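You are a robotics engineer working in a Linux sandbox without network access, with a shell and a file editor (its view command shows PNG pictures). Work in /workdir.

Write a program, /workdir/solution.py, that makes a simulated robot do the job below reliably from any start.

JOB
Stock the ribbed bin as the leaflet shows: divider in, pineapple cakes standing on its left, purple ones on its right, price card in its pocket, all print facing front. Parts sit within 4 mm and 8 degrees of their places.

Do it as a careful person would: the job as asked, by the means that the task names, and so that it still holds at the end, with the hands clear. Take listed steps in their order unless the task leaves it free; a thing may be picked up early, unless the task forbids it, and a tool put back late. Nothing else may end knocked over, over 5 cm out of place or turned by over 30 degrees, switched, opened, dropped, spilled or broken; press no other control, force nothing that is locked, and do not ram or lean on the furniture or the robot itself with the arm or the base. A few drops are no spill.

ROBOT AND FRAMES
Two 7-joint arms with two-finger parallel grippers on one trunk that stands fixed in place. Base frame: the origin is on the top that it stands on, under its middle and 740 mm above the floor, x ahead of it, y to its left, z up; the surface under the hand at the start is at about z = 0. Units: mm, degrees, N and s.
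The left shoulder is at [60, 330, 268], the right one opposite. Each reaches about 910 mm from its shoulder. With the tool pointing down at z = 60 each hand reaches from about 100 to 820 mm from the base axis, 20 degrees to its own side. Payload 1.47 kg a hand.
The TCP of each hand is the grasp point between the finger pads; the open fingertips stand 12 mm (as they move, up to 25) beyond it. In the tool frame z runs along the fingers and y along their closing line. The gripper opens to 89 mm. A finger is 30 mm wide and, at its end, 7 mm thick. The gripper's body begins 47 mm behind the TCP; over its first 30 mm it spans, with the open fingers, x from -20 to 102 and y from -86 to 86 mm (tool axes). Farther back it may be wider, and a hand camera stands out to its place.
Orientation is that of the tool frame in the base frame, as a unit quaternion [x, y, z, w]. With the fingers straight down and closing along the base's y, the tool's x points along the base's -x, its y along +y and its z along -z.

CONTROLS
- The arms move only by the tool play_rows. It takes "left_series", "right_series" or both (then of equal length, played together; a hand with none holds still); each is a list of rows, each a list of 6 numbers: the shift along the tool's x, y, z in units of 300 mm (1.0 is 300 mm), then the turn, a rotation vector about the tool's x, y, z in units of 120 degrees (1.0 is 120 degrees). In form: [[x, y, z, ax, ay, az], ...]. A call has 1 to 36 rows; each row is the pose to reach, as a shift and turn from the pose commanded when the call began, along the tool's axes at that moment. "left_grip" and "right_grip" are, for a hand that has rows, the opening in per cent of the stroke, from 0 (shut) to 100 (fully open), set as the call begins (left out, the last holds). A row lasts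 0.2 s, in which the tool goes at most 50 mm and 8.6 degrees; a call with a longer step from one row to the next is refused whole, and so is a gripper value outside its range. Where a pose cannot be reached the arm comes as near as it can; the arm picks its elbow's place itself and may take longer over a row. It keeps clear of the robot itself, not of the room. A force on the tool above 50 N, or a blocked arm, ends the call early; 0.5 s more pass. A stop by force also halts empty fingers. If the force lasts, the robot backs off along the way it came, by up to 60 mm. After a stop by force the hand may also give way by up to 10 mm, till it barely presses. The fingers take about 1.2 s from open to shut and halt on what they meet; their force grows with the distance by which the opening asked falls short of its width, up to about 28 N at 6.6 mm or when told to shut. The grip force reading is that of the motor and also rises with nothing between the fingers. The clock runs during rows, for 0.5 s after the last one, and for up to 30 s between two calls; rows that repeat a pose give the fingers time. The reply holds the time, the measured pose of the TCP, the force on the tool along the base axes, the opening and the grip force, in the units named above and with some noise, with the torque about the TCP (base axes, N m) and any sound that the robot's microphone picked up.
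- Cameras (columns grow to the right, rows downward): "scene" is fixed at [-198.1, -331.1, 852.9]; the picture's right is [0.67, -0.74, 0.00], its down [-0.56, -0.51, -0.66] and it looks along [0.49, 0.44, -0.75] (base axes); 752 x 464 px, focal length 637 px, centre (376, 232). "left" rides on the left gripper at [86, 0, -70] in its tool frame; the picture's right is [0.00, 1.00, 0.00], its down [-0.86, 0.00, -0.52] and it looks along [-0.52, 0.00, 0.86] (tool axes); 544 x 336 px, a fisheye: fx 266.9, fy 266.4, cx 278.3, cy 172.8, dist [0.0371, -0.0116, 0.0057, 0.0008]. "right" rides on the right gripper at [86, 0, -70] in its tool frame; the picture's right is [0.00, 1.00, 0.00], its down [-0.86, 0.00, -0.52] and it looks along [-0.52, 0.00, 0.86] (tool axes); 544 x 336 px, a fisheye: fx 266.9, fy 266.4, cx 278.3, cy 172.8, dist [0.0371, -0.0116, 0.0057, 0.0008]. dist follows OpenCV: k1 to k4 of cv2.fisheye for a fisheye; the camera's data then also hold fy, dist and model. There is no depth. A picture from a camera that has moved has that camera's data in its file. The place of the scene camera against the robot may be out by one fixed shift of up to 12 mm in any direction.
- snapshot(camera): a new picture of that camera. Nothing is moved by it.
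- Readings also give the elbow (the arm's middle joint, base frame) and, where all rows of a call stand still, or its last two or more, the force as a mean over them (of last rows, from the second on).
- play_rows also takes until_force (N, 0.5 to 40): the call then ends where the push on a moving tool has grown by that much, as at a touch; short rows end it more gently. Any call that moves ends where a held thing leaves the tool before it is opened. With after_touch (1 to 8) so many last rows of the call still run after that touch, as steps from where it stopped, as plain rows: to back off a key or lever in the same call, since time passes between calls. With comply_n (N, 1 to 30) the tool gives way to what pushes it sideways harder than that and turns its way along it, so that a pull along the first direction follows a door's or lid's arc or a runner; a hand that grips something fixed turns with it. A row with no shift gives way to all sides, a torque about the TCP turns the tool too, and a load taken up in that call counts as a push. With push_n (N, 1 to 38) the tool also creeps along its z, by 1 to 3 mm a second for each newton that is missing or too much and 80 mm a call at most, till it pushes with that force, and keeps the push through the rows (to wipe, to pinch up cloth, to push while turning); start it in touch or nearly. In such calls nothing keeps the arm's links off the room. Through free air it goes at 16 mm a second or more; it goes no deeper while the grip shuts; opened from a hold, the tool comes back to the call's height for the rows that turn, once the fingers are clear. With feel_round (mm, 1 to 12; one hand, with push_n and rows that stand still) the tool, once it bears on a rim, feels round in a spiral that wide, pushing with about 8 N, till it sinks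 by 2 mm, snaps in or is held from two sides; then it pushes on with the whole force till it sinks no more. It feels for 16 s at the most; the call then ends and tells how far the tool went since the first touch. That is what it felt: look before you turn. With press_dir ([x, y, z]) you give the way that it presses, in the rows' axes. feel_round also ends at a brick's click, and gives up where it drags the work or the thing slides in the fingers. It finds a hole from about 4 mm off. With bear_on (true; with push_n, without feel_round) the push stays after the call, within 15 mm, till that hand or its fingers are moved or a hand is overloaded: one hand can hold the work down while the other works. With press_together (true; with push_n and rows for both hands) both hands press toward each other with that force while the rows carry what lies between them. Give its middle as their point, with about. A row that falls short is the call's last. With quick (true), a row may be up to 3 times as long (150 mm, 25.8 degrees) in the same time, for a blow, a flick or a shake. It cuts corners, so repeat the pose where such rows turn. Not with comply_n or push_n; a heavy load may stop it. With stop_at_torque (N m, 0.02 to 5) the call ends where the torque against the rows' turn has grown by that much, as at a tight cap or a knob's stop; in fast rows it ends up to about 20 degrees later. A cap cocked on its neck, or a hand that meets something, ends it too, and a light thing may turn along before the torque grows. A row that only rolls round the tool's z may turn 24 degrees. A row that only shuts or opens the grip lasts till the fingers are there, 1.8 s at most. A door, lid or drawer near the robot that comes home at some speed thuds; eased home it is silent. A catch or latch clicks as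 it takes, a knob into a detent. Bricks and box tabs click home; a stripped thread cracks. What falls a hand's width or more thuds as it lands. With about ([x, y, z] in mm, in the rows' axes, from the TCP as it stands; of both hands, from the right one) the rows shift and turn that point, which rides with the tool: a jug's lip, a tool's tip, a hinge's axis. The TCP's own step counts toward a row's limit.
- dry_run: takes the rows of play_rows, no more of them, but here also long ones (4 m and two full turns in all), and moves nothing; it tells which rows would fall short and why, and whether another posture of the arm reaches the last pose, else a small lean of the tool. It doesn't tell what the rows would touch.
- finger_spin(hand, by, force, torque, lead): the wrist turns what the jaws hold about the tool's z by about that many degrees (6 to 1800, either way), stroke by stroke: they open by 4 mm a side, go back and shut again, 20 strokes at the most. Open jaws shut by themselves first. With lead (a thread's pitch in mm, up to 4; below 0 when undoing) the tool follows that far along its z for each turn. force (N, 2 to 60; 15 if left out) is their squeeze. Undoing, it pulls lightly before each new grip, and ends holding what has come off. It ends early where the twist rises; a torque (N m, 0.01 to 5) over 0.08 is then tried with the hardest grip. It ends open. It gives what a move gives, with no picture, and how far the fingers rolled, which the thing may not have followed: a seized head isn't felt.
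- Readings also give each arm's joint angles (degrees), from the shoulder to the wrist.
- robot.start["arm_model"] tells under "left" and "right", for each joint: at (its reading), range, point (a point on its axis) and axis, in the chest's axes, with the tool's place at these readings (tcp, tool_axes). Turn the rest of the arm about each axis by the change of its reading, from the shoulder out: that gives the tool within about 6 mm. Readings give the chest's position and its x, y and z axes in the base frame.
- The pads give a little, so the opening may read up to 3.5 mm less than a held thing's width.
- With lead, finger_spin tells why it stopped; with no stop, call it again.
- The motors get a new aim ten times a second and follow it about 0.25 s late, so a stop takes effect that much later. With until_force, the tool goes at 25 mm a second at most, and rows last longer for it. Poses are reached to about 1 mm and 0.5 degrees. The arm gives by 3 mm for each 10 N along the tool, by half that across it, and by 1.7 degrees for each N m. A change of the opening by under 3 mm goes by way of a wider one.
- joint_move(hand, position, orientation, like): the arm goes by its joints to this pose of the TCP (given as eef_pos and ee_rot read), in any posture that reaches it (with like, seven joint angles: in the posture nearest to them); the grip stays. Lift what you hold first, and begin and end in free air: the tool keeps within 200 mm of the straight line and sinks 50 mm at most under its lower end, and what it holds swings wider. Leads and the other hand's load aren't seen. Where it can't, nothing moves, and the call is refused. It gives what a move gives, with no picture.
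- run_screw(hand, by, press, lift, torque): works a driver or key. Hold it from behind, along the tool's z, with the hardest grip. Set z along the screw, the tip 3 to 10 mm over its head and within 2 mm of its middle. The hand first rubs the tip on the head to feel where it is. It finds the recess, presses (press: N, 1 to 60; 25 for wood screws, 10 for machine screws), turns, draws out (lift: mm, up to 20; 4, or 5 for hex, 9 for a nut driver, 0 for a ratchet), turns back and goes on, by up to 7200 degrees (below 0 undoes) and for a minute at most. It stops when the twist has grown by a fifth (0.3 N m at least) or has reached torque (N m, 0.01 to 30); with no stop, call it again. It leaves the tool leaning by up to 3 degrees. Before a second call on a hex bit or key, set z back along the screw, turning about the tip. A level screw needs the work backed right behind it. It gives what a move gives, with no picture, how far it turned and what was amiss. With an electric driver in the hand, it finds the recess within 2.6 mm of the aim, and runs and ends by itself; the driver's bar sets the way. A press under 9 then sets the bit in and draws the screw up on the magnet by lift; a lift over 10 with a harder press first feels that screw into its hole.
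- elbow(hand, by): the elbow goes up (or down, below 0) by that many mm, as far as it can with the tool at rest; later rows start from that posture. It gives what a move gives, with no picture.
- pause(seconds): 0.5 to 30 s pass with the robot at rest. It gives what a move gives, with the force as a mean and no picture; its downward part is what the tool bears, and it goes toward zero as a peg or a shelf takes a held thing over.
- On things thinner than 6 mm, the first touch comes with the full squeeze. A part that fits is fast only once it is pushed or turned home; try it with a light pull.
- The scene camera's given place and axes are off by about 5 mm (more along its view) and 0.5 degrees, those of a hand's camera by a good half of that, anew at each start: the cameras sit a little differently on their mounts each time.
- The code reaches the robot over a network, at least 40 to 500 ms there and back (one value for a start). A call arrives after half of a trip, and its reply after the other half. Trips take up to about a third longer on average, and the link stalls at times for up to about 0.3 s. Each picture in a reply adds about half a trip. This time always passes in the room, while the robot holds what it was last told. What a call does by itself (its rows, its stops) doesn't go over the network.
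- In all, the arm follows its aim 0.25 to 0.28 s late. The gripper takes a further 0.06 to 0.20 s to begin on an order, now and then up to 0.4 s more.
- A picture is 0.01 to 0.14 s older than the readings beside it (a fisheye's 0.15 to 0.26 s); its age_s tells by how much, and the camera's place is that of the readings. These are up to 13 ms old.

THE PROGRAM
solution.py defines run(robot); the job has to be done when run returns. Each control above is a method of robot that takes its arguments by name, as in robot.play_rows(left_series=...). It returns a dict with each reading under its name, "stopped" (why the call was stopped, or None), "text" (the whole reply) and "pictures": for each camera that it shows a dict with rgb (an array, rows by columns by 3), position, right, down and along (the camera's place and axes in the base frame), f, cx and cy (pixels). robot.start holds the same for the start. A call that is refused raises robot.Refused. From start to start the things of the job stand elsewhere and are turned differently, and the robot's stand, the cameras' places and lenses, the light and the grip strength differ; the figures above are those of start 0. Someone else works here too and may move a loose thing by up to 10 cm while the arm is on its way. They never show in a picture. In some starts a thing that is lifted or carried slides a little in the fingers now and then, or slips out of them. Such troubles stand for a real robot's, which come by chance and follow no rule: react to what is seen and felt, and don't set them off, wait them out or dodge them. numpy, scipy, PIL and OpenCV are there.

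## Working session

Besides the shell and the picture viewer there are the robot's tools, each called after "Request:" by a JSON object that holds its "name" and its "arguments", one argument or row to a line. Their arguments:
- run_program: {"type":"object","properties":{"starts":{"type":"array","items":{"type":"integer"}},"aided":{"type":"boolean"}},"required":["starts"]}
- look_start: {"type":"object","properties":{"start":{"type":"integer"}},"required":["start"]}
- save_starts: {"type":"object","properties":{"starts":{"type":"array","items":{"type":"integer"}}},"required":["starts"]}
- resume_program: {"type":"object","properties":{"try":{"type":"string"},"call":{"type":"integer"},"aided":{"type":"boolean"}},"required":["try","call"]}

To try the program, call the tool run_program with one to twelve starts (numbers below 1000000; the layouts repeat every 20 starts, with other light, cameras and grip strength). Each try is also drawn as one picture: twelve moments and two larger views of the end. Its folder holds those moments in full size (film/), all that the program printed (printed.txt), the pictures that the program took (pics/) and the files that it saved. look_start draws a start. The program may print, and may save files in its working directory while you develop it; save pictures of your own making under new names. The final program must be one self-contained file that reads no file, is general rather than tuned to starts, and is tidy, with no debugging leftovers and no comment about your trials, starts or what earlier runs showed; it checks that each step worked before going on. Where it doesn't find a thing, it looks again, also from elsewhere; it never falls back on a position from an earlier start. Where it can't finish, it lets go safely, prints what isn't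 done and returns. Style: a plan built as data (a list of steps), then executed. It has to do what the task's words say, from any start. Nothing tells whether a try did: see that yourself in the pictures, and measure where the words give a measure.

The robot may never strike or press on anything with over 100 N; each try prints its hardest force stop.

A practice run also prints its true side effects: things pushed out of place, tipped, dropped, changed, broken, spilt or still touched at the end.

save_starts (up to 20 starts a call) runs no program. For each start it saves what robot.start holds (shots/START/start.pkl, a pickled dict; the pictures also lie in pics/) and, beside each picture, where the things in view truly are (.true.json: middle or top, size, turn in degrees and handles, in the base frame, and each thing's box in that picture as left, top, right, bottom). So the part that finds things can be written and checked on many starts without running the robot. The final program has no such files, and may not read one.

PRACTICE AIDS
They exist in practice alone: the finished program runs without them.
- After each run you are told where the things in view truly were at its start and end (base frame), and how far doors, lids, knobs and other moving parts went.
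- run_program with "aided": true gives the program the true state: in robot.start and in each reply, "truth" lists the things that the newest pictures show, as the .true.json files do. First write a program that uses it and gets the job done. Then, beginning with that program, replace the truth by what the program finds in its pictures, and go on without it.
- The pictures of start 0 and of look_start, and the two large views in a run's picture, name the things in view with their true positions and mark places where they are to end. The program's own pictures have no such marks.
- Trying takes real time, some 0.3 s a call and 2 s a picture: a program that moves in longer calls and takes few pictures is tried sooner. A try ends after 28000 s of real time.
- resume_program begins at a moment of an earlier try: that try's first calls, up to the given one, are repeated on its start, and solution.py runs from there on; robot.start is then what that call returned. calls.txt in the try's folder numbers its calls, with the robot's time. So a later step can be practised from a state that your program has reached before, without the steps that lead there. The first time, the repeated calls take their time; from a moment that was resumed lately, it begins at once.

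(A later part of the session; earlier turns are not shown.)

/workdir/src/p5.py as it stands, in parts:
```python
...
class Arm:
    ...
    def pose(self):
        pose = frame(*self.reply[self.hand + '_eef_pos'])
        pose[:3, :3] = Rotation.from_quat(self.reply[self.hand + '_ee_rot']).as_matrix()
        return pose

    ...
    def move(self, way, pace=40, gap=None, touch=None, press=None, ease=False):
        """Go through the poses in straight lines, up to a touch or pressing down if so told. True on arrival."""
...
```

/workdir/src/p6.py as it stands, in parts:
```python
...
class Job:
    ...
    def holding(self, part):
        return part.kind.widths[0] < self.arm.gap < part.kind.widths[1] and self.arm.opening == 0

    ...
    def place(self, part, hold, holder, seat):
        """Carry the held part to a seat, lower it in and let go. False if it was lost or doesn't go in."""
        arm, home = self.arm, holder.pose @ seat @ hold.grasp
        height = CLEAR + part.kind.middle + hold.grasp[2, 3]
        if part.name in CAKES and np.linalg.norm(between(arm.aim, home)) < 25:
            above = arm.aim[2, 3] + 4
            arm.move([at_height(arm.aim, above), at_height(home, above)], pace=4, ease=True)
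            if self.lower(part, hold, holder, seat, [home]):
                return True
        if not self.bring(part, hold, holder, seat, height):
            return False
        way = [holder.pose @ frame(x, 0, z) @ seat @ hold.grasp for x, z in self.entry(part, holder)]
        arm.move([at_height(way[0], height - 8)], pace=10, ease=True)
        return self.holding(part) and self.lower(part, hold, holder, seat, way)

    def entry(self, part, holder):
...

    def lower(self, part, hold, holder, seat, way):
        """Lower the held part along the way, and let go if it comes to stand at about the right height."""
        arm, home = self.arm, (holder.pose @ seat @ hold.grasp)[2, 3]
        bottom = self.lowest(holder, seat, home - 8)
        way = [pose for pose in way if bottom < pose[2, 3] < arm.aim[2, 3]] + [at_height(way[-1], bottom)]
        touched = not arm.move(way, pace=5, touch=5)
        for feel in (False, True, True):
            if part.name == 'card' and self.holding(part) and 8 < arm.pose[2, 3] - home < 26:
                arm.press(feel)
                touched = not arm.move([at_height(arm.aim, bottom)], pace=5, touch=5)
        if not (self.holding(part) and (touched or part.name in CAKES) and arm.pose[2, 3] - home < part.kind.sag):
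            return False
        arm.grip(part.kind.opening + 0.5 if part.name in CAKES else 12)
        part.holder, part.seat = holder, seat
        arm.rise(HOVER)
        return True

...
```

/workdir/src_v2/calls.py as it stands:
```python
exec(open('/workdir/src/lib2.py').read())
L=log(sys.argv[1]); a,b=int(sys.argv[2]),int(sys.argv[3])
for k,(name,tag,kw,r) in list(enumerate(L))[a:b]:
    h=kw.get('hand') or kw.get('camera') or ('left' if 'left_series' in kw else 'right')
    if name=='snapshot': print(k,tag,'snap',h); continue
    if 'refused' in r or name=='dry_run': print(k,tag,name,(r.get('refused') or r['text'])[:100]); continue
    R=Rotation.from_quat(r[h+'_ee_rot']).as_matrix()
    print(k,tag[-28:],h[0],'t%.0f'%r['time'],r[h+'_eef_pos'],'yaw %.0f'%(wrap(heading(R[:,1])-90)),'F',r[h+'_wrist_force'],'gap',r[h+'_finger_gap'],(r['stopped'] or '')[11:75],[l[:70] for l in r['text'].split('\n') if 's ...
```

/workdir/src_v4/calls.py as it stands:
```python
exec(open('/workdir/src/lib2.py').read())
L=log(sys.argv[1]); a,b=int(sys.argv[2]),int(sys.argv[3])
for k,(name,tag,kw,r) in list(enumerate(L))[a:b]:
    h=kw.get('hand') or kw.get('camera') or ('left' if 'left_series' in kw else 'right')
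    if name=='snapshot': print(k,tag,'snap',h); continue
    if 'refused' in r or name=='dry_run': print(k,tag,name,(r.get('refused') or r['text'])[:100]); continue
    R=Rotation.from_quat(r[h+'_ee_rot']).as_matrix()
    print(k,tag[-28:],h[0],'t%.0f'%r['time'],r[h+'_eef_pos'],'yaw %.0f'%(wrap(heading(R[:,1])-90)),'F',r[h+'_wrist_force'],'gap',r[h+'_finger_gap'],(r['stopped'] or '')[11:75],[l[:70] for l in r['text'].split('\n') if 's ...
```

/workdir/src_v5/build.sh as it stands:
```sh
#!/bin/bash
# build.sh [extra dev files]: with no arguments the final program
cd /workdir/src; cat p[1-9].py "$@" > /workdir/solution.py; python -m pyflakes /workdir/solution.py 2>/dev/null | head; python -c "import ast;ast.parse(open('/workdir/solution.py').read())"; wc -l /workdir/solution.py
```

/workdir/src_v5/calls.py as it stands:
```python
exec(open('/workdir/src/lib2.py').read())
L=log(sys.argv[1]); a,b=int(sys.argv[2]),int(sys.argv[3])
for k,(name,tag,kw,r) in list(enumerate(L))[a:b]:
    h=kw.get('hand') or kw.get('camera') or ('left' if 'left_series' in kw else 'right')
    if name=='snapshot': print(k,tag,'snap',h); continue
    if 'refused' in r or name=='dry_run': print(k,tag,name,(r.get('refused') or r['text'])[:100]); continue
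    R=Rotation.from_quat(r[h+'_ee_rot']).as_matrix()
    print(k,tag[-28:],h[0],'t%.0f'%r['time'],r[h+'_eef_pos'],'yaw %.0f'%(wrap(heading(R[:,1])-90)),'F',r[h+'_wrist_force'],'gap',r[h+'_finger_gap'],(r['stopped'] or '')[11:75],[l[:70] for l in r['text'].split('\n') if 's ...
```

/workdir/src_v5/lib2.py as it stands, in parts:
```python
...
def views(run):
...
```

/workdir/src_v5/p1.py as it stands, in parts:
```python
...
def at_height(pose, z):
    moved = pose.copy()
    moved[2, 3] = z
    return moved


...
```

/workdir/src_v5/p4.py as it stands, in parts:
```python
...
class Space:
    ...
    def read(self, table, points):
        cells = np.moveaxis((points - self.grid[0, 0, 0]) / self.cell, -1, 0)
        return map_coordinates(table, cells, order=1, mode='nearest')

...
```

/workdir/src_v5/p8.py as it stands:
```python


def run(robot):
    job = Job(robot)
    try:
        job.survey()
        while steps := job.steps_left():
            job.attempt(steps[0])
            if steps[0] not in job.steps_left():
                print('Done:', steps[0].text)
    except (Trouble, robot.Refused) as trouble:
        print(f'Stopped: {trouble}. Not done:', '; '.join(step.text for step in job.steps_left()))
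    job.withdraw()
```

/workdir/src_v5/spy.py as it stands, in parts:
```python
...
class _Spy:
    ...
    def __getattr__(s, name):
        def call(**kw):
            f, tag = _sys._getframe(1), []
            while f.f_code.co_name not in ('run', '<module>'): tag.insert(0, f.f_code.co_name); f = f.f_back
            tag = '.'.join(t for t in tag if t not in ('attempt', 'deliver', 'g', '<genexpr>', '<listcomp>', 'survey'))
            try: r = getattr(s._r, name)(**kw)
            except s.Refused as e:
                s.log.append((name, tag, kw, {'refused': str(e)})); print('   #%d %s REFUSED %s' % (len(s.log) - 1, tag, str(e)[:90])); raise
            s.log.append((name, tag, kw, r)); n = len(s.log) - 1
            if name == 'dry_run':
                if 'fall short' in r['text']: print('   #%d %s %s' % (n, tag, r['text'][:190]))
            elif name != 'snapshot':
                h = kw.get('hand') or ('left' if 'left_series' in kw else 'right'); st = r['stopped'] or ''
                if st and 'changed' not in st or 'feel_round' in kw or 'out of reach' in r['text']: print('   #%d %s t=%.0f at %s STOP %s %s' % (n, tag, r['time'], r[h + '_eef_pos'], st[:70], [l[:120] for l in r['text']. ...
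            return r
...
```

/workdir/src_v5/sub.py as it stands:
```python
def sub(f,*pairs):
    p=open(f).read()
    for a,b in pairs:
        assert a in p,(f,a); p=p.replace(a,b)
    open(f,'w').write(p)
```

```bash
cd /workdir/src; python calls.py 032_start708 44 100 | cut -c1-200; cat > /tmp/a.py <<'E'
exec(open('/workdir/src/lib2.py').read())
V=views('032_start708')
for v in V:
    if 40<v.k<100: print(v.k,v.tag,[(t['name'][:9],t['centre'],t['yaw'],t['tilt']) for t in v.truth if 'bin' in t['name']])
E
python /tmp/a.py; head -12 /workdir/runs/032_start708/printed.txt | cut -c1-200
```

```text
44 hover.travel l t74 [370.4, 529.4, 184.9] yaw -176 F [0.7, 0.8, 0.5] gap 88.9  
45 hover.look.move l t76 [370.1, 529.1, 184.8] yaw -176 F [-0.1, 0.0, 0.1] gap 22.0  
46 hover.look snap left
47 pick.can_reach dry_run every row is in reach
48 pick.can_reach dry_run every row is in reach
49 pick.move l t79 [370.2, 528.7, 118.8] yaw -176 F [-0.4, -0.5, -0.2] gap 22.0  
50 pick.move l t82 [369.3, 529.6, 79.0] yaw -176 F [-0.2, -0.5, 0.1] gap 22.0  
51 pick.grip.move l t83 [369.7, 529.6, 79.1] yaw -176 F [0.8, -0.8, 0.6] gap 2.9  
52 place.bring.rise.move l t86 [369.4, 529.3, 200.2] yaw -176 F [-0.1, -0.6, -0.4] gap 2.9  
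53 place.bring.travel l t88 [335.3, 163.7, 200.0] yaw 174 F [-0.5, -0.7, -0.3] gap 2.9  
54 place.bring.look.move l t89 [335.7, 164.2, 199.8] yaw 175 F [0.3, -0.2, -0.4] gap 2.9  
55 place.bring.look snap left
56 place.move l t91 [327.7, 164.8, 191.5] yaw 175 F [-0.7, 0.7, -1.6] gap 2.9  
57 place.lower.move l t94 [338.1, 163.3, 156.6] yaw 175 F [-0.6, -0.6, -1.5] gap 2.9 row 11 (left hand): the force on the tool changed by as much as  
58 place.bring.rise.move l t96 [337.8, 163.6, 200.6] yaw 175 F [0.5, 0.3, -2.0] gap 2.9  
59 place.bring.travel l t99 [370.4, 528.5, 199.7] yaw -176 F [0.5, -0.3, -0.5] gap 2.9  
60 place.bring.look.move l t101 [370.0, 529.3, 200.0] yaw -176 F [-0.3, 0.5, -0.5] gap 2.9  
61 place.bring.look snap left
62 place.move l t103 [369.5, 528.8, 191.8] yaw -176 F [0.2, -0.4, -1.0] gap 2.9  
63 place.lower.move l t109 [368.8, 529.1, 78.8] yaw -176 F [0.7, 0.2, 0.9] gap 2.9 row 25 (left hand): the force on the tool changed by as much as  
64 place.lower.grip.move l t110 [368.6, 529.1, 78.7] yaw -176 F [0.8, 0.8, 0.8] gap 12.1  
65 place.lower.rise.move l t112 [368.3, 528.0, 184.8] yaw -176 F [0.1, 0.8, 0.7] gap 12.1  
66 eview.study.look_from.travel l t115 [442.4, 432.2, 200.0] yaw 94 F [-0.3, -0.2, 0.2] gap 12.1  
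67 ew.study.look_from.look.move l t117 [442.6, 432.3, 200.3] yaw 94 F [-0.6, -0.4, 0.6] gap 88.4  
68 review.study.look_from.look snap left
69 eview.study.look_from.travel l t119 [310.5, 423.0, 199.7] yaw 94 F [-0.1, 0.1, -0.7] gap 88.4  
70 ew.study.look_from.look.move l t120 [310.8, 423.1, 199.8] yaw 94 F [0.3, -0.3, -0.2] gap 88.4  
71 review.study.look_from.look snap left
72 review.recount.rise.move l t122 [310.8, 423.1, 199.8] yaw 94 F [0.5, 0.0, 0.0] gap 88.4  
73 locate.look_from.travel l t125 [339.3, 163.6, 280.0] yaw 149 F [0.6, 0.0, -0.6] gap 88.4  
74 locate.look_from.look.move l t126 [340.0, 163.7, 280.4] yaw 149 F [0.1, -1.0, -0.2] gap 88.4  
75 locate.look_from.look snap left
76 eview.study.look_from.travel l t129 [278.0, 170.0, 200.1] yaw 85 F [0.8, 0.4, 1.0] gap 88.4  
77 ew.study.look_from.look.move l t130 [278.0, 170.0, 200.1] yaw 85 F [-1.1, 0.1, -0.8] gap 88.4  
78 review.study.look_from.look snap left
79 eview.study.look_from.travel l t132 [409.9, 157.3, 199.6] yaw 85 F [0.3, -0.4, 0.5] gap 88.4  
80 ew.study.look_from.look.move l t133 [409.4, 157.4, 199.6] yaw 85 F [0.1, -0.3, -0.8] gap 88.4  
81 review.study.look_from.look snap left
82 review.recount.rise.move l t135 [409.4, 157.4, 199.6] yaw 85 F [-0.2, 0.3, 0.0] gap 88.4  
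83 hover.travel l t140 [368.8, 529.5, 184.9] yaw 4 F [-0.4, 0.1, -0.3] gap 88.4  
84 hover.look.move l t142 [369.1, 529.1, 184.8] yaw 4 F [0.1, -0.7, 0.9] gap 22.2  
85 hover.look snap left
86 pick.can_reach dry_run every row is in reach
87 pick.can_reach dry_run every row is in reach
88 pick.move l t146 [369.9, 529.1, 117.9] yaw 4 F [-0.7, -0.6, -0.1] gap 22.2  
89 pick.move l t148 [370.0, 528.9, 77.2] yaw 4 F [0.1, 0.3, -0.6] gap 22.2  
90 pick.grip.move l t150 [369.7, 528.6, 77.4] yaw 4 F [-0.8, 0.7, -0.6] gap 2.5  
91 place.bring.rise.move l t152 [369.7, 529.5, 201.1] yaw 4 F [-0.7, -0.7, -1.8] gap 2.5  
92 place.bring.travel l t159 [339.1, 164.1, 200.0] yaw -5 F [0.7, 0.1, -0.4] gap 2.5  
93 place.bring.look.move l t160 [339.2, 164.1, 200.0] yaw -5 F [-0.3, 0.2, -0.6] gap 2.5  
94 place.bring.look snap left
95 place.move l t162 [331.5, 164.8, 192.4] yaw -5 F [0.2, -0.2, -0.9] gap 2.5  
96 place.lower.move l t169 [343.8, 163.0, 73.6] yaw -5 F [0.7, 0.9, -1.1] gap 2.5 row 29 (left hand): the force on the tool changed by as much as  
97 place.lower.grip.move l t170 [343.9, 163.0, 73.6] yaw -5 F [0.4, 0.2, -0.3] gap 12.0  
98 place.lower.rise.move l t173 [344.2, 162.5, 184.7] yaw -5 F [-0.2, 0.8, 0.0] gap 12.0  
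99 eview.study.look_from.travel l t176 [277.3, 169.9, 200.0] yaw 85 F [0.3, 0.8, 0.2] gap 12.0  
43 study.look_from.look [('ribbed ca', [331.0, 164.0, 53.0], -95.0, 0), ('bin divid', [370.0, 529.0, 52.0], -86.0, 0)]
46 hover.look [('ribbed ca', [331.0, 164.0, 53.0], -95.0, 0), ('bin divid', [370.0, 529.0, 52.0], -86.0, 0)]
55 place.bring.look [('ribbed ca', [331.0, 164.0, 53.0], -95.0, 0), ('bin divid', [335.0, 164.0, 173.0], -95.0, 0)]
61 place.bring.look [('ribbed ca', [334.0, 164.0, 53.0], -95.0, 0), ('bin divid', [370.0, 529.0, 173.0], -86.0, 0)]
68 review.study.look_from.look [('ribbed ca', [334.0, 164.0, 53.0], -95.0, 0), ('bin divid', [369.0, 529.0, 52.0], -86.0, 0)]
71 review.study.look_from.look [('ribbed ca', [334.0, 164.0, 53.0], -95.0, 0), ('bin divid', [369.0, 529.0, 52.0], -86.0, 0)]
75 locate.look_from.look [('ribbed ca', [334.0, 164.0, 53.0], -95.0, 0), ('bin divid', [369.0, 529.0, 52.0], -86.0, 0)]
78 review.study.look_from.look [('ribbed ca', [334.0, 164.0, 53.0], -95.0, 0), ('bin divid', [369.0, 529.0, 52.0], -86.0, 0)]
81 review.study.look_from.look [('ribbed ca', [334.0, 164.0, 53.0], -95.0, 0), ('bin divid', [369.0, 529.0, 52.0], -86.0, 0)]
85 hover.look [('ribbed ca', [334.0, 164.0, 53.0], -95.0, 0), ('bin divid', [369.0, 529.0, 52.0], -86.0, 0)]
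94 place.bring.look [('ribbed ca', [334.0, 164.0, 53.0], -95.0, 0), ('bin divid', [338.0, 164.0, 174.0], -95.0, 0)]
    cal 3 0.84 [339.8, 163.6, 0.0, -5.4] [-2.3, 0.9, 3.2, -0.0, 0.1, 0.0]
    stock blue tray [384.8, -80.7, 0.0, 0.2]: pu'(-88,35.0|0.9) pi(-44,35.0|1.0) pu(0,35.0|1.2) pi(44,35.0|1.2) pu(88,35.0|0.9) ca(0,-65.0|1.1)
    cal 3 0.79 [340.2, 163.9, 0.0, -5.4] [2.0, 0.7, -2.0, -0.1, 0.1, -0.0]
    stock brown tray [374.8, 463.6, 0.0, -176.1]: pi'(-88,35.0|1.1) pu'(-44,35.0|0.9) pi(0,35.0|1.5) pi'(44,35.0|0.7) pu'(88,35.0|0.7) di(0,-66.0|0.0)
    pick divider [370.3, 528.9, 52.0, 93.8] left 90 0 -> True gap 2.9 t=83
The divider did not go in and is put back.
    stock brown tray [374.4, 463.7, 0.0, -176.1]: pi'(-88,35.0|2.2) pu'(-44,35.0|1.8) pi(0,35.0|3.0) pi'(44,35.0|1.6) pu'(88,35.0|1.3) di(0,-66.0|0.0)
    stock bin [343.0, 163.7, 0.0, -5.4]: 
    pick divider [369.4, 529.1, 52.0, 93.8] left -90 0 -> True gap 2.5 t=150
    stock bin [347.0, 163.1, 0.0, -5.5]: di(-4,0.0|0.0)
Done: divider in its guides
    pick pineapple [428.5, -45.5, 45.0, 0.1] right -90 0 -> True gap 29.9 t=199
```

```bash
cd /workdir/src; cat > /tmp/e.py <<'E'
exec(open('/workdir/src/sub.py').read())
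sub('p6.py',
('''            if self.lower(part, hold, holder, seat, [home]):''','''            if self.lower(part, hold, holder, seat, home):'''),
('''        return self.holding(part) and self.lower(part, hold, holder, seat, way)
''','''        arm.move(way[:-1], pace=5, touch=5)
        return self.holding(part) and self.lower(part, hold, holder, seat, way[-1])
'''),
('''    def lower(self, part, hold, holder, seat, way):
        """Lower the held part along the way, and let go if it comes to stand at about the right height."""''',
'''    def lower(self, part, hold, holder, seat, via):
        """Lower the held part by way of a pose, and let go if it comes to stand at about the right height."""'''),
('''        way = [pose for pose in way if bottom < pose[2, 3] < arm.aim[2, 3]] + [at_height(way[-1], bottom)]
        touched = not arm.move(way, pace=5, touch=5)
''','''        way = [via] if bottom < via[2, 3] < arm.aim[2, 3] else []
        touched = not arm.move(way + [at_height(via, bottom)], pace=5, touch=5)
'''))
sub('p8.py',('except (Trouble, robot.Refused) as trouble:','except Exception as trouble:'))
sub('spy.py',("""                if st and 'changed' not in st or 'feel_round' in kw""","""                if 'leant' in r['text']: print('   #%d %s LEANT %s' % (n, tag, [l for l in r['text'].split('\\n') if 'leant' in l]))
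                if st and 'changed' not in st or 'push_n' in kw"""))
E
python /tmp/e.py; grep -n "lower\|_lower" drop.py fake.py card.py; ./build.sh spy.py; cat pr.sh
cat > evt.py <<'E'
"""Offsets from a pasted 'truly, at the end' text on stdin."""
import re,sys,numpy as np
for line in sys.stdin:
    T=[(n.strip(' ;:'),np.array([float(x),float(y),float(z)]),float(a)) for n,x,y,z,a in re.findall(r'([a-z ]+) middle \[(-?[\d.]+), (-?[\d.]+), (-?[\d.]+)\], turned (-?[\d.]+)',line)]
    if not T: continue
    _,c,a=next(t for t in T if 'ribbed' in t[0]); r=np.radians(a+90); R=np.array([[np.cos(r),-np.sin(r)],[np.sin(r),np.cos(r)]]); o=c[:2]+R@[8.5,0]
    print([ (n[:4],*np.round(R.T@(p[:2]-o)).astype(int).tolist(),p[2],b-a) for n,p,b in T if 'tray' not in n and 'leaf' not in n])
E
```

```text
1679 /workdir/solution.py
#!/bin/bash
# pr.sh NNN [starts]: the unusual lines of the runs
n=$1; shift; cd /workdir/runs
for d in $( [ $# = 0 ] && ls -d ${n}_* || for s in "$@"; do echo ${n}_start$s; done); do echo "== $d: $(grep -c '^Done' $d/printed.txt) done"
grep -v '^====\|^Done\|^ *cal \|-> True gap\|measure [a-z]* True\|^calls' $d/printed.txt | awk '/^ *stock/{if(++n<=3)next}1' | sed 's/pineapple/pine/g; s/Not done:.*//; s/; another posture of the arm reaches the last pose/ +ap/; s/ (1 is at the shoulder)//; s/ hand would fall short//; s/^ */ /' | cut -c1-${W:-150}; done
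```

Request:
{"name": "run_program", "arguments": {
  "starts": [710,711,712,713,714,715,716,717,718,719],
  "aided": true
}}

```text
start 710: the program ran to its end; ended at 454 s after 294 calls; force stops 0; side effects: none; picture: runs/035_start710/film.png
truly, at the start (base frame, mm): ribbed cake bin middle [262.0, 82.0, 53.0], turned -82.0 degrees; bin divider middle [273.0, 459.0, 52.0], turned -88.0 degrees; sleeved price card middle [285.0, -245.0, 37.0], turned -180.0 degrees; purple yam cake pack middle [189.0, 355.0, 45.0], turned -88.0 degrees; pineapple cake pack middle [233.0, 357.0, 45.0], turned -88.0 degrees; pineapple cake pack middle [277.0, 358.0, 45.0], turned 92.0 degrees; purple yam cake pack middle [321.0, 360.0, 45.0], turned -88.0 degrees; pineapple cake pack middle [365.0, 362.0, 45.0], turned -88.0 degrees; purple yam cake pack middle [197.0, -145.0, 45.0], turned 90.0 degrees; pineapple cake pack middle [241.0, -145.0, 45.0], turned -90.0 degrees; purple yam cake pack middle [285.0, -145.0, 45.0], turned -90.0 degrees; pineapple cake pack middle [329.0, -145.0, 45.0], turned -90.0 degrees; purple yam cake pack middle [373.0, -145.0, 45.0], turned -90.0 degrees; cake display leaflet middle [530.0, 79.0, 133.0], turned -91.0 degrees; brown cake tray middle [276.0, 393.0, 23.0], turned -88.0 degrees; blue cake tray middle [285.0, -180.0, 23.0], turned -90.0 degrees
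truly, at the end (base frame, mm): ribbed cake bin middle [266.0, 83.0, 53.0], turned -82.0 degrees; bin divider middle [271.0, 84.0, 48.0], turned -82.0 degrees; sleeved price card middle [137.0, 64.0, 65.0], turned -82.0 degrees; purple yam cake pack middle [284.0, 31.0, 41.0], turned -82.0 degrees; pineapple cake pack middle [225.0, 133.0, 41.0], turned -82.0 degrees; pineapple cake pack middle [180.0, 127.0, 41.0], turned -82.0 degrees; purple yam cake pack middle [327.0, 36.0, 41.0], turned -82.0 degrees; pineapple cake pack middle [269.0, 138.0, 41.0], turned -82.0 degrees; purple yam cake pack middle [371.0, 42.0, 41.0], turned -82.0 degrees; pineapple cake pack middle [312.0, 143.0, 41.0], turned -82.0 degrees; purple yam cake pack middle [240.0, 26.0, 41.0], turned -82.0 degrees; pineapple cake pack middle [356.0, 149.0, 41.0], turned -82.0 degrees; purple yam cake pack middle [195.0, 19.0, 41.0], turned -82.0 degrees; brown cake tray middle [276.0, 393.0, 23.0], turned -88.0 degrees; blue cake tray middle [285.0, -179.0, 23.0], turned -90.0 degrees
2.5|1.5) pi(88,54.0|1.8) pu(-88,-54.0|1.9) ca(-139,-1.0|1.7) pi(0,54.0|2.9) pu(44,-54.0|1.7) pi(-88,54.0|2.2) pi(-44,54.0|1.9) pu(0,-54.0|2.0) di(-4,0.0|0.0)
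Done: price card in its pocket
calls 295

start 711: the program ran to its end; ended at 464 s after 294 calls; force stops 0; side effects: none; picture: runs/035_start711/film.png
truly, at the start (base frame, mm): ribbed cake bin middle [230.0, 38.0, 53.0], turned -76.0 degrees; bin divider middle [285.0, 376.0, 52.0], turned -90.0 degrees; sleeved price card middle [285.0, -295.0, 37.0], turned -180.0 degrees; purple yam cake pack middle [197.0, 275.0, 45.0], turned -90.0 degrees; pineapple cake pack middle [241.0, 275.0, 45.0], turned -90.0 degrees; pineapple cake pack middle [285.0, 275.0, 45.0], turned 90.0 degrees; purple yam cake pack middle [329.0, 275.0, 45.0], turned -90.0 degrees; pineapple cake pack middle [373.0, 275.0, 45.0], turned -90.0 degrees; purple yam cake pack middle [197.0, -195.0, 45.0], turned 90.0 degrees; pineapple cake pack middle [241.0, -195.0, 45.0], turned -90.0 degrees; purple yam cake pack middle [285.0, -195.0, 45.0], turned -90.0 degrees; pineapple cake pack middle [329.0, -195.0, 45.0], turned -90.0 degrees; purple yam cake pack middle [373.0, -195.0, 45.0], turned -90.0 degrees; brown cake tray middle [285.0, 310.0, 23.0], turned -90.0 degrees; cake display leaflet middle [526.0, 40.0, 133.0], turned -90.0 degrees; blue cake tray middle [285.0, -230.0, 23.0], turned -90.0 degrees
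truly, at the end (base frame, mm): ribbed cake bin middle [235.0, 39.0, 53.0], turned -76.0 degrees; bin divider middle [240.0, 41.0, 48.0], turned -76.0 degrees; sleeved price card middle [109.0, 8.0, 65.0], turned -76.0 degrees; purple yam cake pack middle [343.0, 9.0, 41.0], turned -76.0 degrees; pineapple cake pack middle [275.0, 104.0, 41.0], turned -76.0 degrees; pineapple cake pack middle [231.0, 94.0, 41.0], turned -76.0 degrees; purple yam cake pack middle [257.0, -12.0, 41.0], turned -76.0 degrees; pineapple cake pack middle [318.0, 116.0, 41.0], turned -76.0 degrees; purple yam cake pack middle [300.0, -1.0, 41.0], turned -76.0 degrees; pineapple cake pack middle [189.0, 85.0, 41.0], turned -76.0 degrees; purple yam cake pack middle [215.0, -21.0, 41.0], turned -76.0 degrees; pineapple cake pack middle [145.0, 73.0, 41.0], turned -76.0 degrees; purple yam cake pack middle [172.0, -31.0, 41.0], turned -76.0 degrees; blue cake tray middle [285.0, -229.0, 23.0], turned -90.0 degrees; brown cake tray middle [285.0, 310.0, 23.0], turned -90.0 degrees
54.0|1.5) pi(-88,54.0|2.5) pu(-88,-54.0|1.6) ca(-139,-0.5|1.6) pi(88,54.0|2.0) pu(0,-55.5|1.9) pi(0,54.0|3.2) pi(44,54.0|1.6) pu(88,-54.2|1.5) di(-4,0.0|0.0)
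Done: price card in its pocket
calls 295

start 712: the program ran to its end; ended at 456 s after 305 calls; force stops 0; side effects: none; picture: runs/035_start712/film.png
truly, at the start (base frame, mm): ribbed cake bin middle [314.0, 105.0, 53.0], turned -87.0 degrees; bin divider middle [335.0, 426.0, 52.0], turned -90.0 degrees; sleeved price card middle [335.0, -245.0, 37.0], turned -180.0 degrees; purple yam cake pack middle [247.0, 325.0, 45.0], turned -90.0 degrees; pineapple cake pack middle [291.0, 325.0, 45.0], turned -90.0 degrees; pineapple cake pack middle [335.0, 325.0, 45.0], turned 90.0 degrees; purple yam cake pack middle [379.0, 325.0, 45.0], turned -90.0 degrees; pineapple cake pack middle [423.0, 325.0, 45.0], turned -90.0 degrees; purple yam cake pack middle [247.0, -145.0, 45.0], turned 90.0 degrees; pineapple cake pack middle [291.0, -145.0, 45.0], turned -90.0 degrees; purple yam cake pack middle [335.0, -145.0, 45.0], turned -90.0 degrees; pineapple cake pack middle [379.0, -145.0, 45.0], turned -90.0 degrees; purple yam cake pack middle [423.0, -145.0, 45.0], turned -90.0 degrees; cake display leaflet middle [576.0, 90.0, 133.0], turned -90.0 degrees; blue cake tray middle [335.0, -180.0, 23.0], turned -90.0 degrees; brown cake tray middle [335.0, 360.0, 23.0], turned -90.0 degrees
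truly, at the end (base frame, mm): ribbed cake bin middle [319.0, 106.0, 53.0], turned -87.0 degrees; bin divider middle [323.0, 107.0, 48.0], turned -87.0 degrees; sleeved price card middle [188.0, 100.0, 65.0], turned -87.0 degrees; purple yam cake pack middle [288.0, 50.0, 41.0], turned -87.0 degrees; pineapple cake pack middle [237.0, 156.0, 41.0], turned -87.0 degrees; pineapple cake pack middle [326.0, 162.0, 41.0], turned -87.0 degrees; purple yam cake pack middle [243.0, 48.0, 41.0], turned -87.0 degrees; pineapple cake pack middle [282.0, 159.0, 41.0], turned -87.0 degrees; purple yam cake pack middle [419.0, 58.0, 41.0], turned -87.0 degrees; pineapple cake pack middle [370.0, 161.0, 41.0], turned -87.0 degrees; purple yam cake pack middle [375.0, 55.0, 41.0], turned -87.0 degrees; pineapple cake pack middle [414.0, 165.0, 41.0], turned -87.0 degrees; purple yam cake pack middle [332.0, 53.0, 41.0], turned -87.0 degrees; brown cake tray middle [335.0, 360.0, 23.0], turned -90.0 degrees; blue cake tray middle [335.0, -180.0, 23.0], turned -90.0 degrees
4.0|1.6) pi(88,54.0|1.7) pu(0,-54.0|2.0) ca(-139,0.0|1.7) pi(-44,54.0|2.1) pu(-88,-54.0|2.0) pi(0,54.0|3.3) pi(-88,54.0|1.9) pu(-44,-54.0|1.6) di(-4,0.0|0.0)
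Done: price card in its pocket
calls 306

start 713: the program ran to its end; ended at 496 s after 284 calls; force stops 0; side effects: none; picture: runs/035_start713/film.png
truly, at the start (base frame, mm): ribbed cake bin middle [359.0, -42.0, 53.0], turned -86.0 degrees; bin divider middle [382.0, 317.0, 52.0], turned -92.0 degrees; sleeved price card middle [385.0, -345.0, 37.0], turned -180.0 degrees; purple yam cake pack middle [290.0, 220.0, 45.0], turned -92.0 degrees; pineapple cake pack middle [334.0, 218.0, 45.0], turned -92.0 degrees; pineapple cake pack middle [378.0, 217.0, 45.0], turned 88.0 degrees; purple yam cake pack middle [422.0, 215.0, 45.0], turned -92.0 degrees; pineapple cake pack middle [466.0, 213.0, 45.0], turned -92.0 degrees; purple yam cake pack middle [297.0, -245.0, 45.0], turned 90.0 degrees; pineapple cake pack middle [341.0, -245.0, 45.0], turned -90.0 degrees; purple yam cake pack middle [385.0, -245.0, 45.0], turned -90.0 degrees; pineapple cake pack middle [429.0, -245.0, 45.0], turned -90.0 degrees; purple yam cake pack middle [473.0, -245.0, 45.0], turned -90.0 degrees; blue cake tray middle [385.0, -280.0, 23.0], turned -90.0 degrees; brown cake tray middle [380.0, 252.0, 23.0], turned -92.0 degrees; cake display leaflet middle [626.0, -10.0, 133.0], turned -90.0 degrees
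truly, at the end (base frame, mm): ribbed cake bin middle [362.0, -42.0, 53.0], turned -86.0 degrees; bin divider middle [367.0, -42.0, 48.0], turned -86.0 degrees; sleeved price card middle [232.0, -53.0, 65.0], turned -85.0 degrees; purple yam cake pack middle [464.0, -89.0, 41.0], turned -86.0 degrees; pineapple cake pack middle [455.0, 18.0, 41.0], turned -86.0 degrees; pineapple cake pack middle [411.0, 17.0, 41.0], turned -86.0 degrees; purple yam cake pack middle [420.0, -93.0, 41.0], turned -86.0 degrees; pineapple cake pack middle [368.0, 12.0, 41.0], turned -86.0 degrees; purple yam cake pack middle [332.0, -97.0, 41.0], turned -86.0 degrees; pineapple cake pack middle [278.0, 5.0, 41.0], turned -85.0 degrees; purple yam cake pack middle [376.0, -95.0, 41.0], turned -86.0 degrees; pineapple cake pack middle [323.0, 10.0, 41.0], turned -86.0 degrees; purple yam cake pack middle [288.0, -101.0, 41.0], turned -86.0 degrees; blue cake tray middle [385.0, -278.0, 23.0], turned -90.0 degrees; brown cake tray middle [379.0, 252.0, 23.0], turned -92.0 degrees
4.0|1.9) pi(-44,54.0|2.2) pu(-88,-54.0|1.7) ca(-139,-1.0|1.8) pi(0,54.0|3.1) pu(44,-54.0|1.7) pi(44,55.5|3.4) pi(88,54.0|2.1) pu(88,-54.0|1.6) di(-4,0.0|0.0)
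Done: price card in its pocket
calls 285

start 714: the program ran to its end; ended at 440 s after 285 calls; force stops 0; side effects: none; picture: runs/035_start714/film.png
truly, at the start (base frame, mm): ribbed cake bin middle [258.0, 164.0, 53.0], turned -95.0 degrees; bin divider middle [285.0, 476.0, 52.0], turned -90.0 degrees; sleeved price card middle [285.0, -195.0, 37.0], turned -180.0 degrees; purple yam cake pack middle [197.0, 375.0, 45.0], turned -90.0 degrees; pineapple cake pack middle [241.0, 375.0, 45.0], turned -90.0 degrees; pineapple cake pack middle [285.0, 375.0, 45.0], turned 90.0 degrees; purple yam cake pack middle [329.0, 375.0, 45.0], turned -90.0 degrees; pineapple cake pack middle [373.0, 375.0, 45.0], turned -90.0 degrees; purple yam cake pack middle [197.0, -95.0, 45.0], turned 90.0 degrees; pineapple cake pack middle [241.0, -95.0, 45.0], turned -90.0 degrees; purple yam cake pack middle [285.0, -95.0, 45.0], turned -90.0 degrees; pineapple cake pack middle [329.0, -95.0, 45.0], turned -90.0 degrees; purple yam cake pack middle [373.0, -95.0, 45.0], turned -90.0 degrees; cake display leaflet middle [530.0, 118.0, 133.0], turned -89.0 degrees; brown cake tray middle [285.0, 410.0, 23.0], turned -90.0 degrees; blue cake tray middle [285.0, -130.0, 23.0], turned -90.0 degrees
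truly, at the end (base frame, mm): ribbed cake bin middle [263.0, 164.0, 53.0], turned -95.0 degrees; bin divider middle [268.0, 163.0, 48.0], turned -95.0 degrees; sleeved price card middle [132.0, 175.0, 65.0], turned -95.0 degrees; purple yam cake pack middle [224.0, 114.0, 41.0], turned -95.0 degrees; pineapple cake pack middle [233.0, 220.0, 41.0], turned -95.0 degrees; pineapple cake pack middle [277.0, 215.0, 41.0], turned -95.0 degrees; purple yam cake pack middle [179.0, 115.0, 41.0], turned -95.0 degrees; pineapple cake pack middle [187.0, 224.0, 41.0], turned -95.0 degrees; purple yam cake pack middle [312.0, 106.0, 41.0], turned -95.0 degrees; pineapple cake pack middle [365.0, 208.0, 41.0], turned -95.0 degrees; purple yam cake pack middle [356.0, 102.0, 41.0], turned -95.0 degrees; pineapple cake pack middle [320.0, 214.0, 41.0], turned -95.0 degrees; purple yam cake pack middle [268.0, 110.0, 41.0], turned -95.0 degrees; brown cake tray middle [285.0, 410.0, 23.0], turned -90.0 degrees; blue cake tray middle [285.0, -128.0, 23.0], turned -90.0 degrees
4.0|2.3) pi(44,54.0|1.8) pu(0,-54.0|2.4) ca(-139,0.0|1.6) pi(-88,54.0|2.1) pu(-88,-55.5|1.7) pi(0,52.2|2.4) pi(-44,54.0|1.6) pu(-44,-52.0|2.0) di(-4,0.0|0.0)
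Done: price card in its pocket
calls 286

start 715: the program ran to its end; ended at 518 s after 314 calls; force stops 0; side effects: none; picture: runs/035_start715/film.png
truly, at the start (base frame, mm): ribbed cake bin middle [279.0, 190.0, 53.0], turned -102.0 degrees; bin divider middle [335.0, 526.0, 52.0], turned -90.0 degrees; sleeved price card middle [335.0, -145.0, 37.0], turned -180.0 degrees; purple yam cake pack middle [247.0, 425.0, 45.0], turned -90.0 degrees; pineapple cake pack middle [291.0, 425.0, 45.0], turned -90.0 degrees; pineapple cake pack middle [335.0, 425.0, 45.0], turned 90.0 degrees; purple yam cake pack middle [379.0, 425.0, 45.0], turned -90.0 degrees; pineapple cake pack middle [423.0, 425.0, 45.0], turned -90.0 degrees; purple yam cake pack middle [247.0, -45.0, 45.0], turned 90.0 degrees; pineapple cake pack middle [291.0, -45.0, 45.0], turned -90.0 degrees; purple yam cake pack middle [335.0, -45.0, 45.0], turned -90.0 degrees; pineapple cake pack middle [379.0, -45.0, 45.0], turned -90.0 degrees; purple yam cake pack middle [423.0, -45.0, 45.0], turned -90.0 degrees; cake display leaflet middle [576.0, 190.0, 133.0], turned -90.0 degrees; blue cake tray middle [335.0, -80.0, 23.0], turned -90.0 degrees; brown cake tray middle [335.0, 460.0, 23.0], turned -90.0 degrees
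truly, at the end (base frame, mm): ribbed cake bin middle [283.0, 189.0, 53.0], turned -102.0 degrees; bin divider middle [287.0, 188.0, 48.0], turned -102.0 degrees; sleeved price card middle [155.0, 215.0, 65.0], turned -102.0 degrees; purple yam cake pack middle [281.0, 134.0, 41.0], turned -102.0 degrees; pineapple cake pack middle [304.0, 239.0, 41.0], turned -102.0 degrees; pineapple cake pack middle [261.0, 250.0, 41.0], turned -102.0 degrees; purple yam cake pack middle [238.0, 143.0, 41.0], turned -102.0 degrees; pineapple cake pack middle [216.0, 258.0, 41.0], turned -102.0 degrees; purple yam cake pack middle [367.0, 116.0, 41.0], turned -102.0 degrees; pineapple cake pack middle [390.0, 222.0, 41.0], turned -102.0 degrees; purple yam cake pack middle [324.0, 125.0, 41.0], turned -102.0 degrees; pineapple cake pack middle [346.0, 231.0, 41.0], turned -102.0 degrees; purple yam cake pack middle [194.0, 153.0, 41.0], turned -102.0 degrees; brown cake tray middle [335.0, 460.0, 23.0], turned -90.0 degrees
.0|1.9) pi(44,54.0|1.2) pu(-88,-54.0|1.4) ca(-139,-1.0|1.7) pi(-88,54.0|2.0) pi(-44,54.0|2.6) pi(0,54.0|2.1) pu(0,-54.0|2.2) di(-4,0.0|0.0) pu(-44,-54.0|1.8)
Done: price card in its pocket
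calls 315

start 716: the program ran to its end; ended at 473 s after 288 calls; force stops 0; side effects: none; picture: runs/035_start716/film.png
truly, at the start (base frame, mm): ribbed cake bin middle [359.0, 145.0, 53.0], turned -95.0 degrees; bin divider middle [383.0, 486.0, 52.0], turned -92.0 degrees; sleeved price card middle [385.0, -195.0, 37.0], turned -180.0 degrees; purple yam cake pack middle [292.0, 389.0, 45.0], turned -92.0 degrees; pineapple cake pack middle [336.0, 387.0, 45.0], turned -92.0 degrees; pineapple cake pack middle [380.0, 386.0, 45.0], turned 88.0 degrees; purple yam cake pack middle [424.0, 384.0, 45.0], turned -92.0 degrees; pineapple cake pack middle [468.0, 382.0, 45.0], turned -92.0 degrees; purple yam cake pack middle [297.0, -95.0, 45.0], turned 90.0 degrees; pineapple cake pack middle [341.0, -95.0, 45.0], turned -90.0 degrees; purple yam cake pack middle [385.0, -95.0, 45.0], turned -90.0 degrees; pineapple cake pack middle [429.0, -95.0, 45.0], turned -90.0 degrees; purple yam cake pack middle [473.0, -95.0, 45.0], turned -90.0 degrees; blue cake tray middle [385.0, -130.0, 23.0], turned -90.0 degrees; brown cake tray middle [381.0, 421.0, 23.0], turned -92.0 degrees; cake display leaflet middle [626.0, 140.0, 133.0], turned -90.0 degrees
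truly, at the end (base frame, mm): ribbed cake bin middle [363.0, 145.0, 53.0], turned -95.0 degrees; bin divider middle [367.0, 145.0, 48.0], turned -95.0 degrees; sleeved price card middle [233.0, 156.0, 65.0], turned -95.0 degrees; purple yam cake pack middle [325.0, 94.0, 41.0], turned -95.0 degrees; pineapple cake pack middle [289.0, 205.0, 41.0], turned -95.0 degrees; pineapple cake pack middle [333.0, 202.0, 41.0], turned -95.0 degrees; purple yam cake pack middle [281.0, 97.0, 41.0], turned -95.0 degrees; pineapple cake pack middle [377.0, 198.0, 41.0], turned -95.0 degrees; purple yam cake pack middle [369.0, 91.0, 41.0], turned -95.0 degrees; pineapple cake pack middle [465.0, 189.0, 41.0], turned -95.0 degrees; purple yam cake pack middle [457.0, 83.0, 41.0], turned -95.0 degrees; pineapple cake pack middle [421.0, 195.0, 41.0], turned -95.0 degrees; purple yam cake pack middle [413.0, 88.0, 41.0], turned -95.0 degrees; brown cake tray middle [381.0, 421.0, 23.0], turned -92.0 degrees; blue cake tray middle [385.0, -129.0, 23.0], turned -90.0 degrees
0|1.5) pi(44,54.0|1.9) pu(44,-54.0|1.5) ca(-139,-1.0|1.7) pi(0,54.0|2.3) pu(-88,-54.0|1.8) pi(-44,54.0|3.1) pi(-88,54.0|2.2) pu(-44,-54.0|1.6) di(-4,0.0|0.0)
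Done: price card in its pocket
calls 289

start 717: the program ran to its end; ended at 492 s after 295 calls; force stops 0; side effects: none; picture: runs/035_start717/film.png
truly, at the start (base frame, mm): ribbed cake bin middle [363.0, 202.0, 53.0], turned -99.0 degrees; bin divider middle [385.0, 526.0, 52.0], turned -90.0 degrees; sleeved price card middle [385.0, -145.0, 37.0], turned -180.0 degrees; purple yam cake pack middle [297.0, 425.0, 45.0], turned -90.0 degrees; pineapple cake pack middle [341.0, 425.0, 45.0], turned -90.0 degrees; pineapple cake pack middle [385.0, 425.0, 45.0], turned 90.0 degrees; purple yam cake pack middle [429.0, 425.0, 45.0], turned -90.0 degrees; pineapple cake pack middle [473.0, 425.0, 45.0], turned -90.0 degrees; purple yam cake pack middle [297.0, -45.0, 45.0], turned 90.0 degrees; pineapple cake pack middle [341.0, -45.0, 45.0], turned -90.0 degrees; purple yam cake pack middle [385.0, -45.0, 45.0], turned -90.0 degrees; pineapple cake pack middle [429.0, -45.0, 45.0], turned -90.0 degrees; purple yam cake pack middle [473.0, -45.0, 45.0], turned -90.0 degrees; brown cake tray middle [385.0, 460.0, 23.0], turned -90.0 degrees; blue cake tray middle [385.0, -80.0, 23.0], turned -90.0 degrees; cake display leaflet middle [632.0, 170.0, 133.0], turned -91.0 degrees
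truly, at the end (base frame, mm): ribbed cake bin middle [367.0, 202.0, 53.0], turned -99.0 degrees; bin divider middle [371.0, 201.0, 48.0], turned -99.0 degrees; sleeved price card middle [238.0, 222.0, 65.0], turned -99.0 degrees; purple yam cake pack middle [325.0, 152.0, 41.0], turned -99.0 degrees; pineapple cake pack middle [385.0, 254.0, 41.0], turned -99.0 degrees; pineapple cake pack middle [297.0, 269.0, 41.0], turned -99.0 degrees; purple yam cake pack middle [281.0, 160.0, 41.0], turned -99.0 degrees; pineapple cake pack middle [342.0, 261.0, 41.0], turned -99.0 degrees; purple yam cake pack middle [412.0, 141.0, 41.0], turned -99.0 degrees; pineapple cake pack middle [472.0, 240.0, 41.0], turned -99.0 degrees; purple yam cake pack middle [455.0, 132.0, 41.0], turned -99.0 degrees; pineapple cake pack middle [429.0, 248.0, 41.0], turned -99.0 degrees; purple yam cake pack middle [366.0, 148.0, 41.0], turned -99.0 degrees; brown cake tray middle [385.0, 460.0, 23.0], turned -90.0 degrees
.5|1.8) pi(44,56.0|2.4) pu(0,-54.0|2.0) ca(-139,-1.0|1.7) pi(-44,54.0|2.2) pu(-88,-54.0|1.8) pi(-88,55.5|2.8) pi(0,54.0|2.7) pu(-44,-55.8|1.5) di(-4,0.0|0.0)
Done: price card in its pocket
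calls 296

start 718: the program ran to its end; ended at 464 s after 288 calls; force stops 0; side effects: none; picture: runs/035_start718/film.png
truly, at the start (base frame, mm): ribbed cake bin middle [338.0, 152.0, 53.0], turned 108.0 degrees; bin divider middle [382.0, 486.0, 52.0], turned -92.0 degrees; sleeved price card middle [385.0, -195.0, 37.0], turned -180.0 degrees; purple yam cake pack middle [291.0, 389.0, 45.0], turned -92.0 degrees; pineapple cake pack middle [335.0, 387.0, 45.0], turned -92.0 degrees; pineapple cake pack middle [379.0, 386.0, 45.0], turned 88.0 degrees; purple yam cake pack middle [423.0, 384.0, 45.0], turned -92.0 degrees; pineapple cake pack middle [467.0, 382.0, 45.0], turned -92.0 degrees; purple yam cake pack middle [297.0, -95.0, 45.0], turned 90.0 degrees; pineapple cake pack middle [341.0, -95.0, 45.0], turned -90.0 degrees; purple yam cake pack middle [385.0, -95.0, 45.0], turned -90.0 degrees; pineapple cake pack middle [429.0, -95.0, 45.0], turned -90.0 degrees; purple yam cake pack middle [473.0, -95.0, 45.0], turned -90.0 degrees; brown cake tray middle [380.0, 421.0, 23.0], turned -92.0 degrees; blue cake tray middle [385.0, -130.0, 23.0], turned -90.0 degrees; cake display leaflet middle [626.0, 140.0, 133.0], turned -90.0 degrees
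truly, at the end (base frame, mm): ribbed cake bin middle [332.0, 150.0, 53.0], turned 107.0 degrees; bin divider middle [327.0, 149.0, 48.0], turned -73.0 degrees; sleeved price card middle [456.0, 190.0, 65.0], turned 108.0 degrees; purple yam cake pack middle [264.0, 186.0, 41.0], turned 107.0 degrees; pineapple cake pack middle [380.0, 110.0, 41.0], turned 107.0 degrees; pineapple cake pack middle [297.0, 82.0, 41.0], turned 107.0 degrees; purple yam cake pack middle [221.0, 174.0, 41.0], turned 107.0 degrees; pineapple cake pack middle [338.0, 97.0, 41.0], turned 107.0 degrees; purple yam cake pack middle [306.0, 199.0, 41.0], turned 107.0 degrees; pineapple cake pack middle [423.0, 122.0, 41.0], turned 108.0 degrees; purple yam cake pack middle [390.0, 226.0, 41.0], turned 107.0 degrees; pineapple cake pack middle [255.0, 68.0, 41.0], turned 107.0 degrees; purple yam cake pack middle [348.0, 212.0, 41.0], turned 107.0 degrees; brown cake tray middle [380.0, 421.0, 23.0], turned -92.0 degrees; blue cake tray middle [385.0, -129.0, 23.0], turned -90.0 degrees
4.0|2.1) pi(88,54.0|1.2) pu(-44,-54.0|1.5) ca(-139,-0.5|1.8) pi(0,54.0|2.0) pu(88,-54.0|1.7) pi(44,54.0|1.9) pi(-44,54.0|1.7) pu(44,-54.0|1.5) di(-4,0.0|0.0)
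Done: price card in its pocket
calls 289

start 719: the program ran to its end; ended at 449 s after 284 calls; force stops 0; side effects: none; picture: runs/035_start719/film.png
truly, at the start (base frame, mm): ribbed cake bin middle [300.0, 2.0, 53.0], turned -75.0 degrees; bin divider middle [332.0, 357.0, 52.0], turned -90.0 degrees; sleeved price card middle [335.0, -345.0, 37.0], turned -180.0 degrees; purple yam cake pack middle [244.0, 256.0, 45.0], turned -90.0 degrees; pineapple cake pack middle [288.0, 256.0, 45.0], turned -90.0 degrees; pineapple cake pack middle [332.0, 256.0, 45.0], turned 90.0 degrees; purple yam cake pack middle [376.0, 255.0, 45.0], turned -90.0 degrees; pineapple cake pack middle [420.0, 255.0, 45.0], turned -90.0 degrees; purple yam cake pack middle [247.0, -245.0, 45.0], turned 90.0 degrees; pineapple cake pack middle [291.0, -245.0, 45.0], turned -90.0 degrees; purple yam cake pack middle [335.0, -245.0, 45.0], turned -90.0 degrees; pineapple cake pack middle [379.0, -245.0, 45.0], turned -90.0 degrees; purple yam cake pack middle [423.0, -245.0, 45.0], turned -90.0 degrees; cake display leaflet middle [576.0, -10.0, 133.0], turned -90.0 degrees; brown cake tray middle [332.0, 291.0, 23.0], turned -90.0 degrees; blue cake tray middle [335.0, -280.0, 23.0], turned -90.0 degrees
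truly, at the end (base frame, mm): ribbed cake bin middle [304.0, 3.0, 53.0], turned -76.0 degrees; bin divider middle [308.0, 4.0, 48.0], turned -76.0 degrees; sleeved price card middle [178.0, -29.0, 65.0], turned -76.0 degrees; purple yam cake pack middle [370.0, -36.0, 41.0], turned -76.0 degrees; pineapple cake pack middle [385.0, 81.0, 41.0], turned -76.0 degrees; pineapple cake pack middle [342.0, 70.0, 41.0], turned -76.0 degrees; purple yam cake pack middle [412.0, -25.0, 41.0], turned -76.0 degrees; pineapple cake pack middle [300.0, 58.0, 41.0], turned -76.0 degrees; purple yam cake pack middle [285.0, -58.0, 41.0], turned -76.0 degrees; pineapple cake pack middle [214.0, 35.0, 41.0], turned -76.0 degrees; purple yam cake pack middle [327.0, -48.0, 41.0], turned -76.0 degrees; pineapple cake pack middle [258.0, 46.0, 41.0], turned -76.0 degrees; purple yam cake pack middle [240.0, -68.0, 41.0], turned -75.0 degrees; blue cake tray middle [335.0, -280.0, 23.0], turned -90.0 degrees; brown cake tray middle [332.0, 291.0, 23.0], turned -90.0 degrees
54.0|2.3) pi(-44,54.0|2.4) pu(-88,-54.0|1.7) ca(-139,0.0|1.7) pi(0,54.0|2.5) pu(88,-54.0|1.4) pi(44,54.0|2.5) pi(88,54.0|2.1) pu(44,-54.0|1.9) di(-4,0.0|0.0)
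Done: price card in its pocket
calls 285
```

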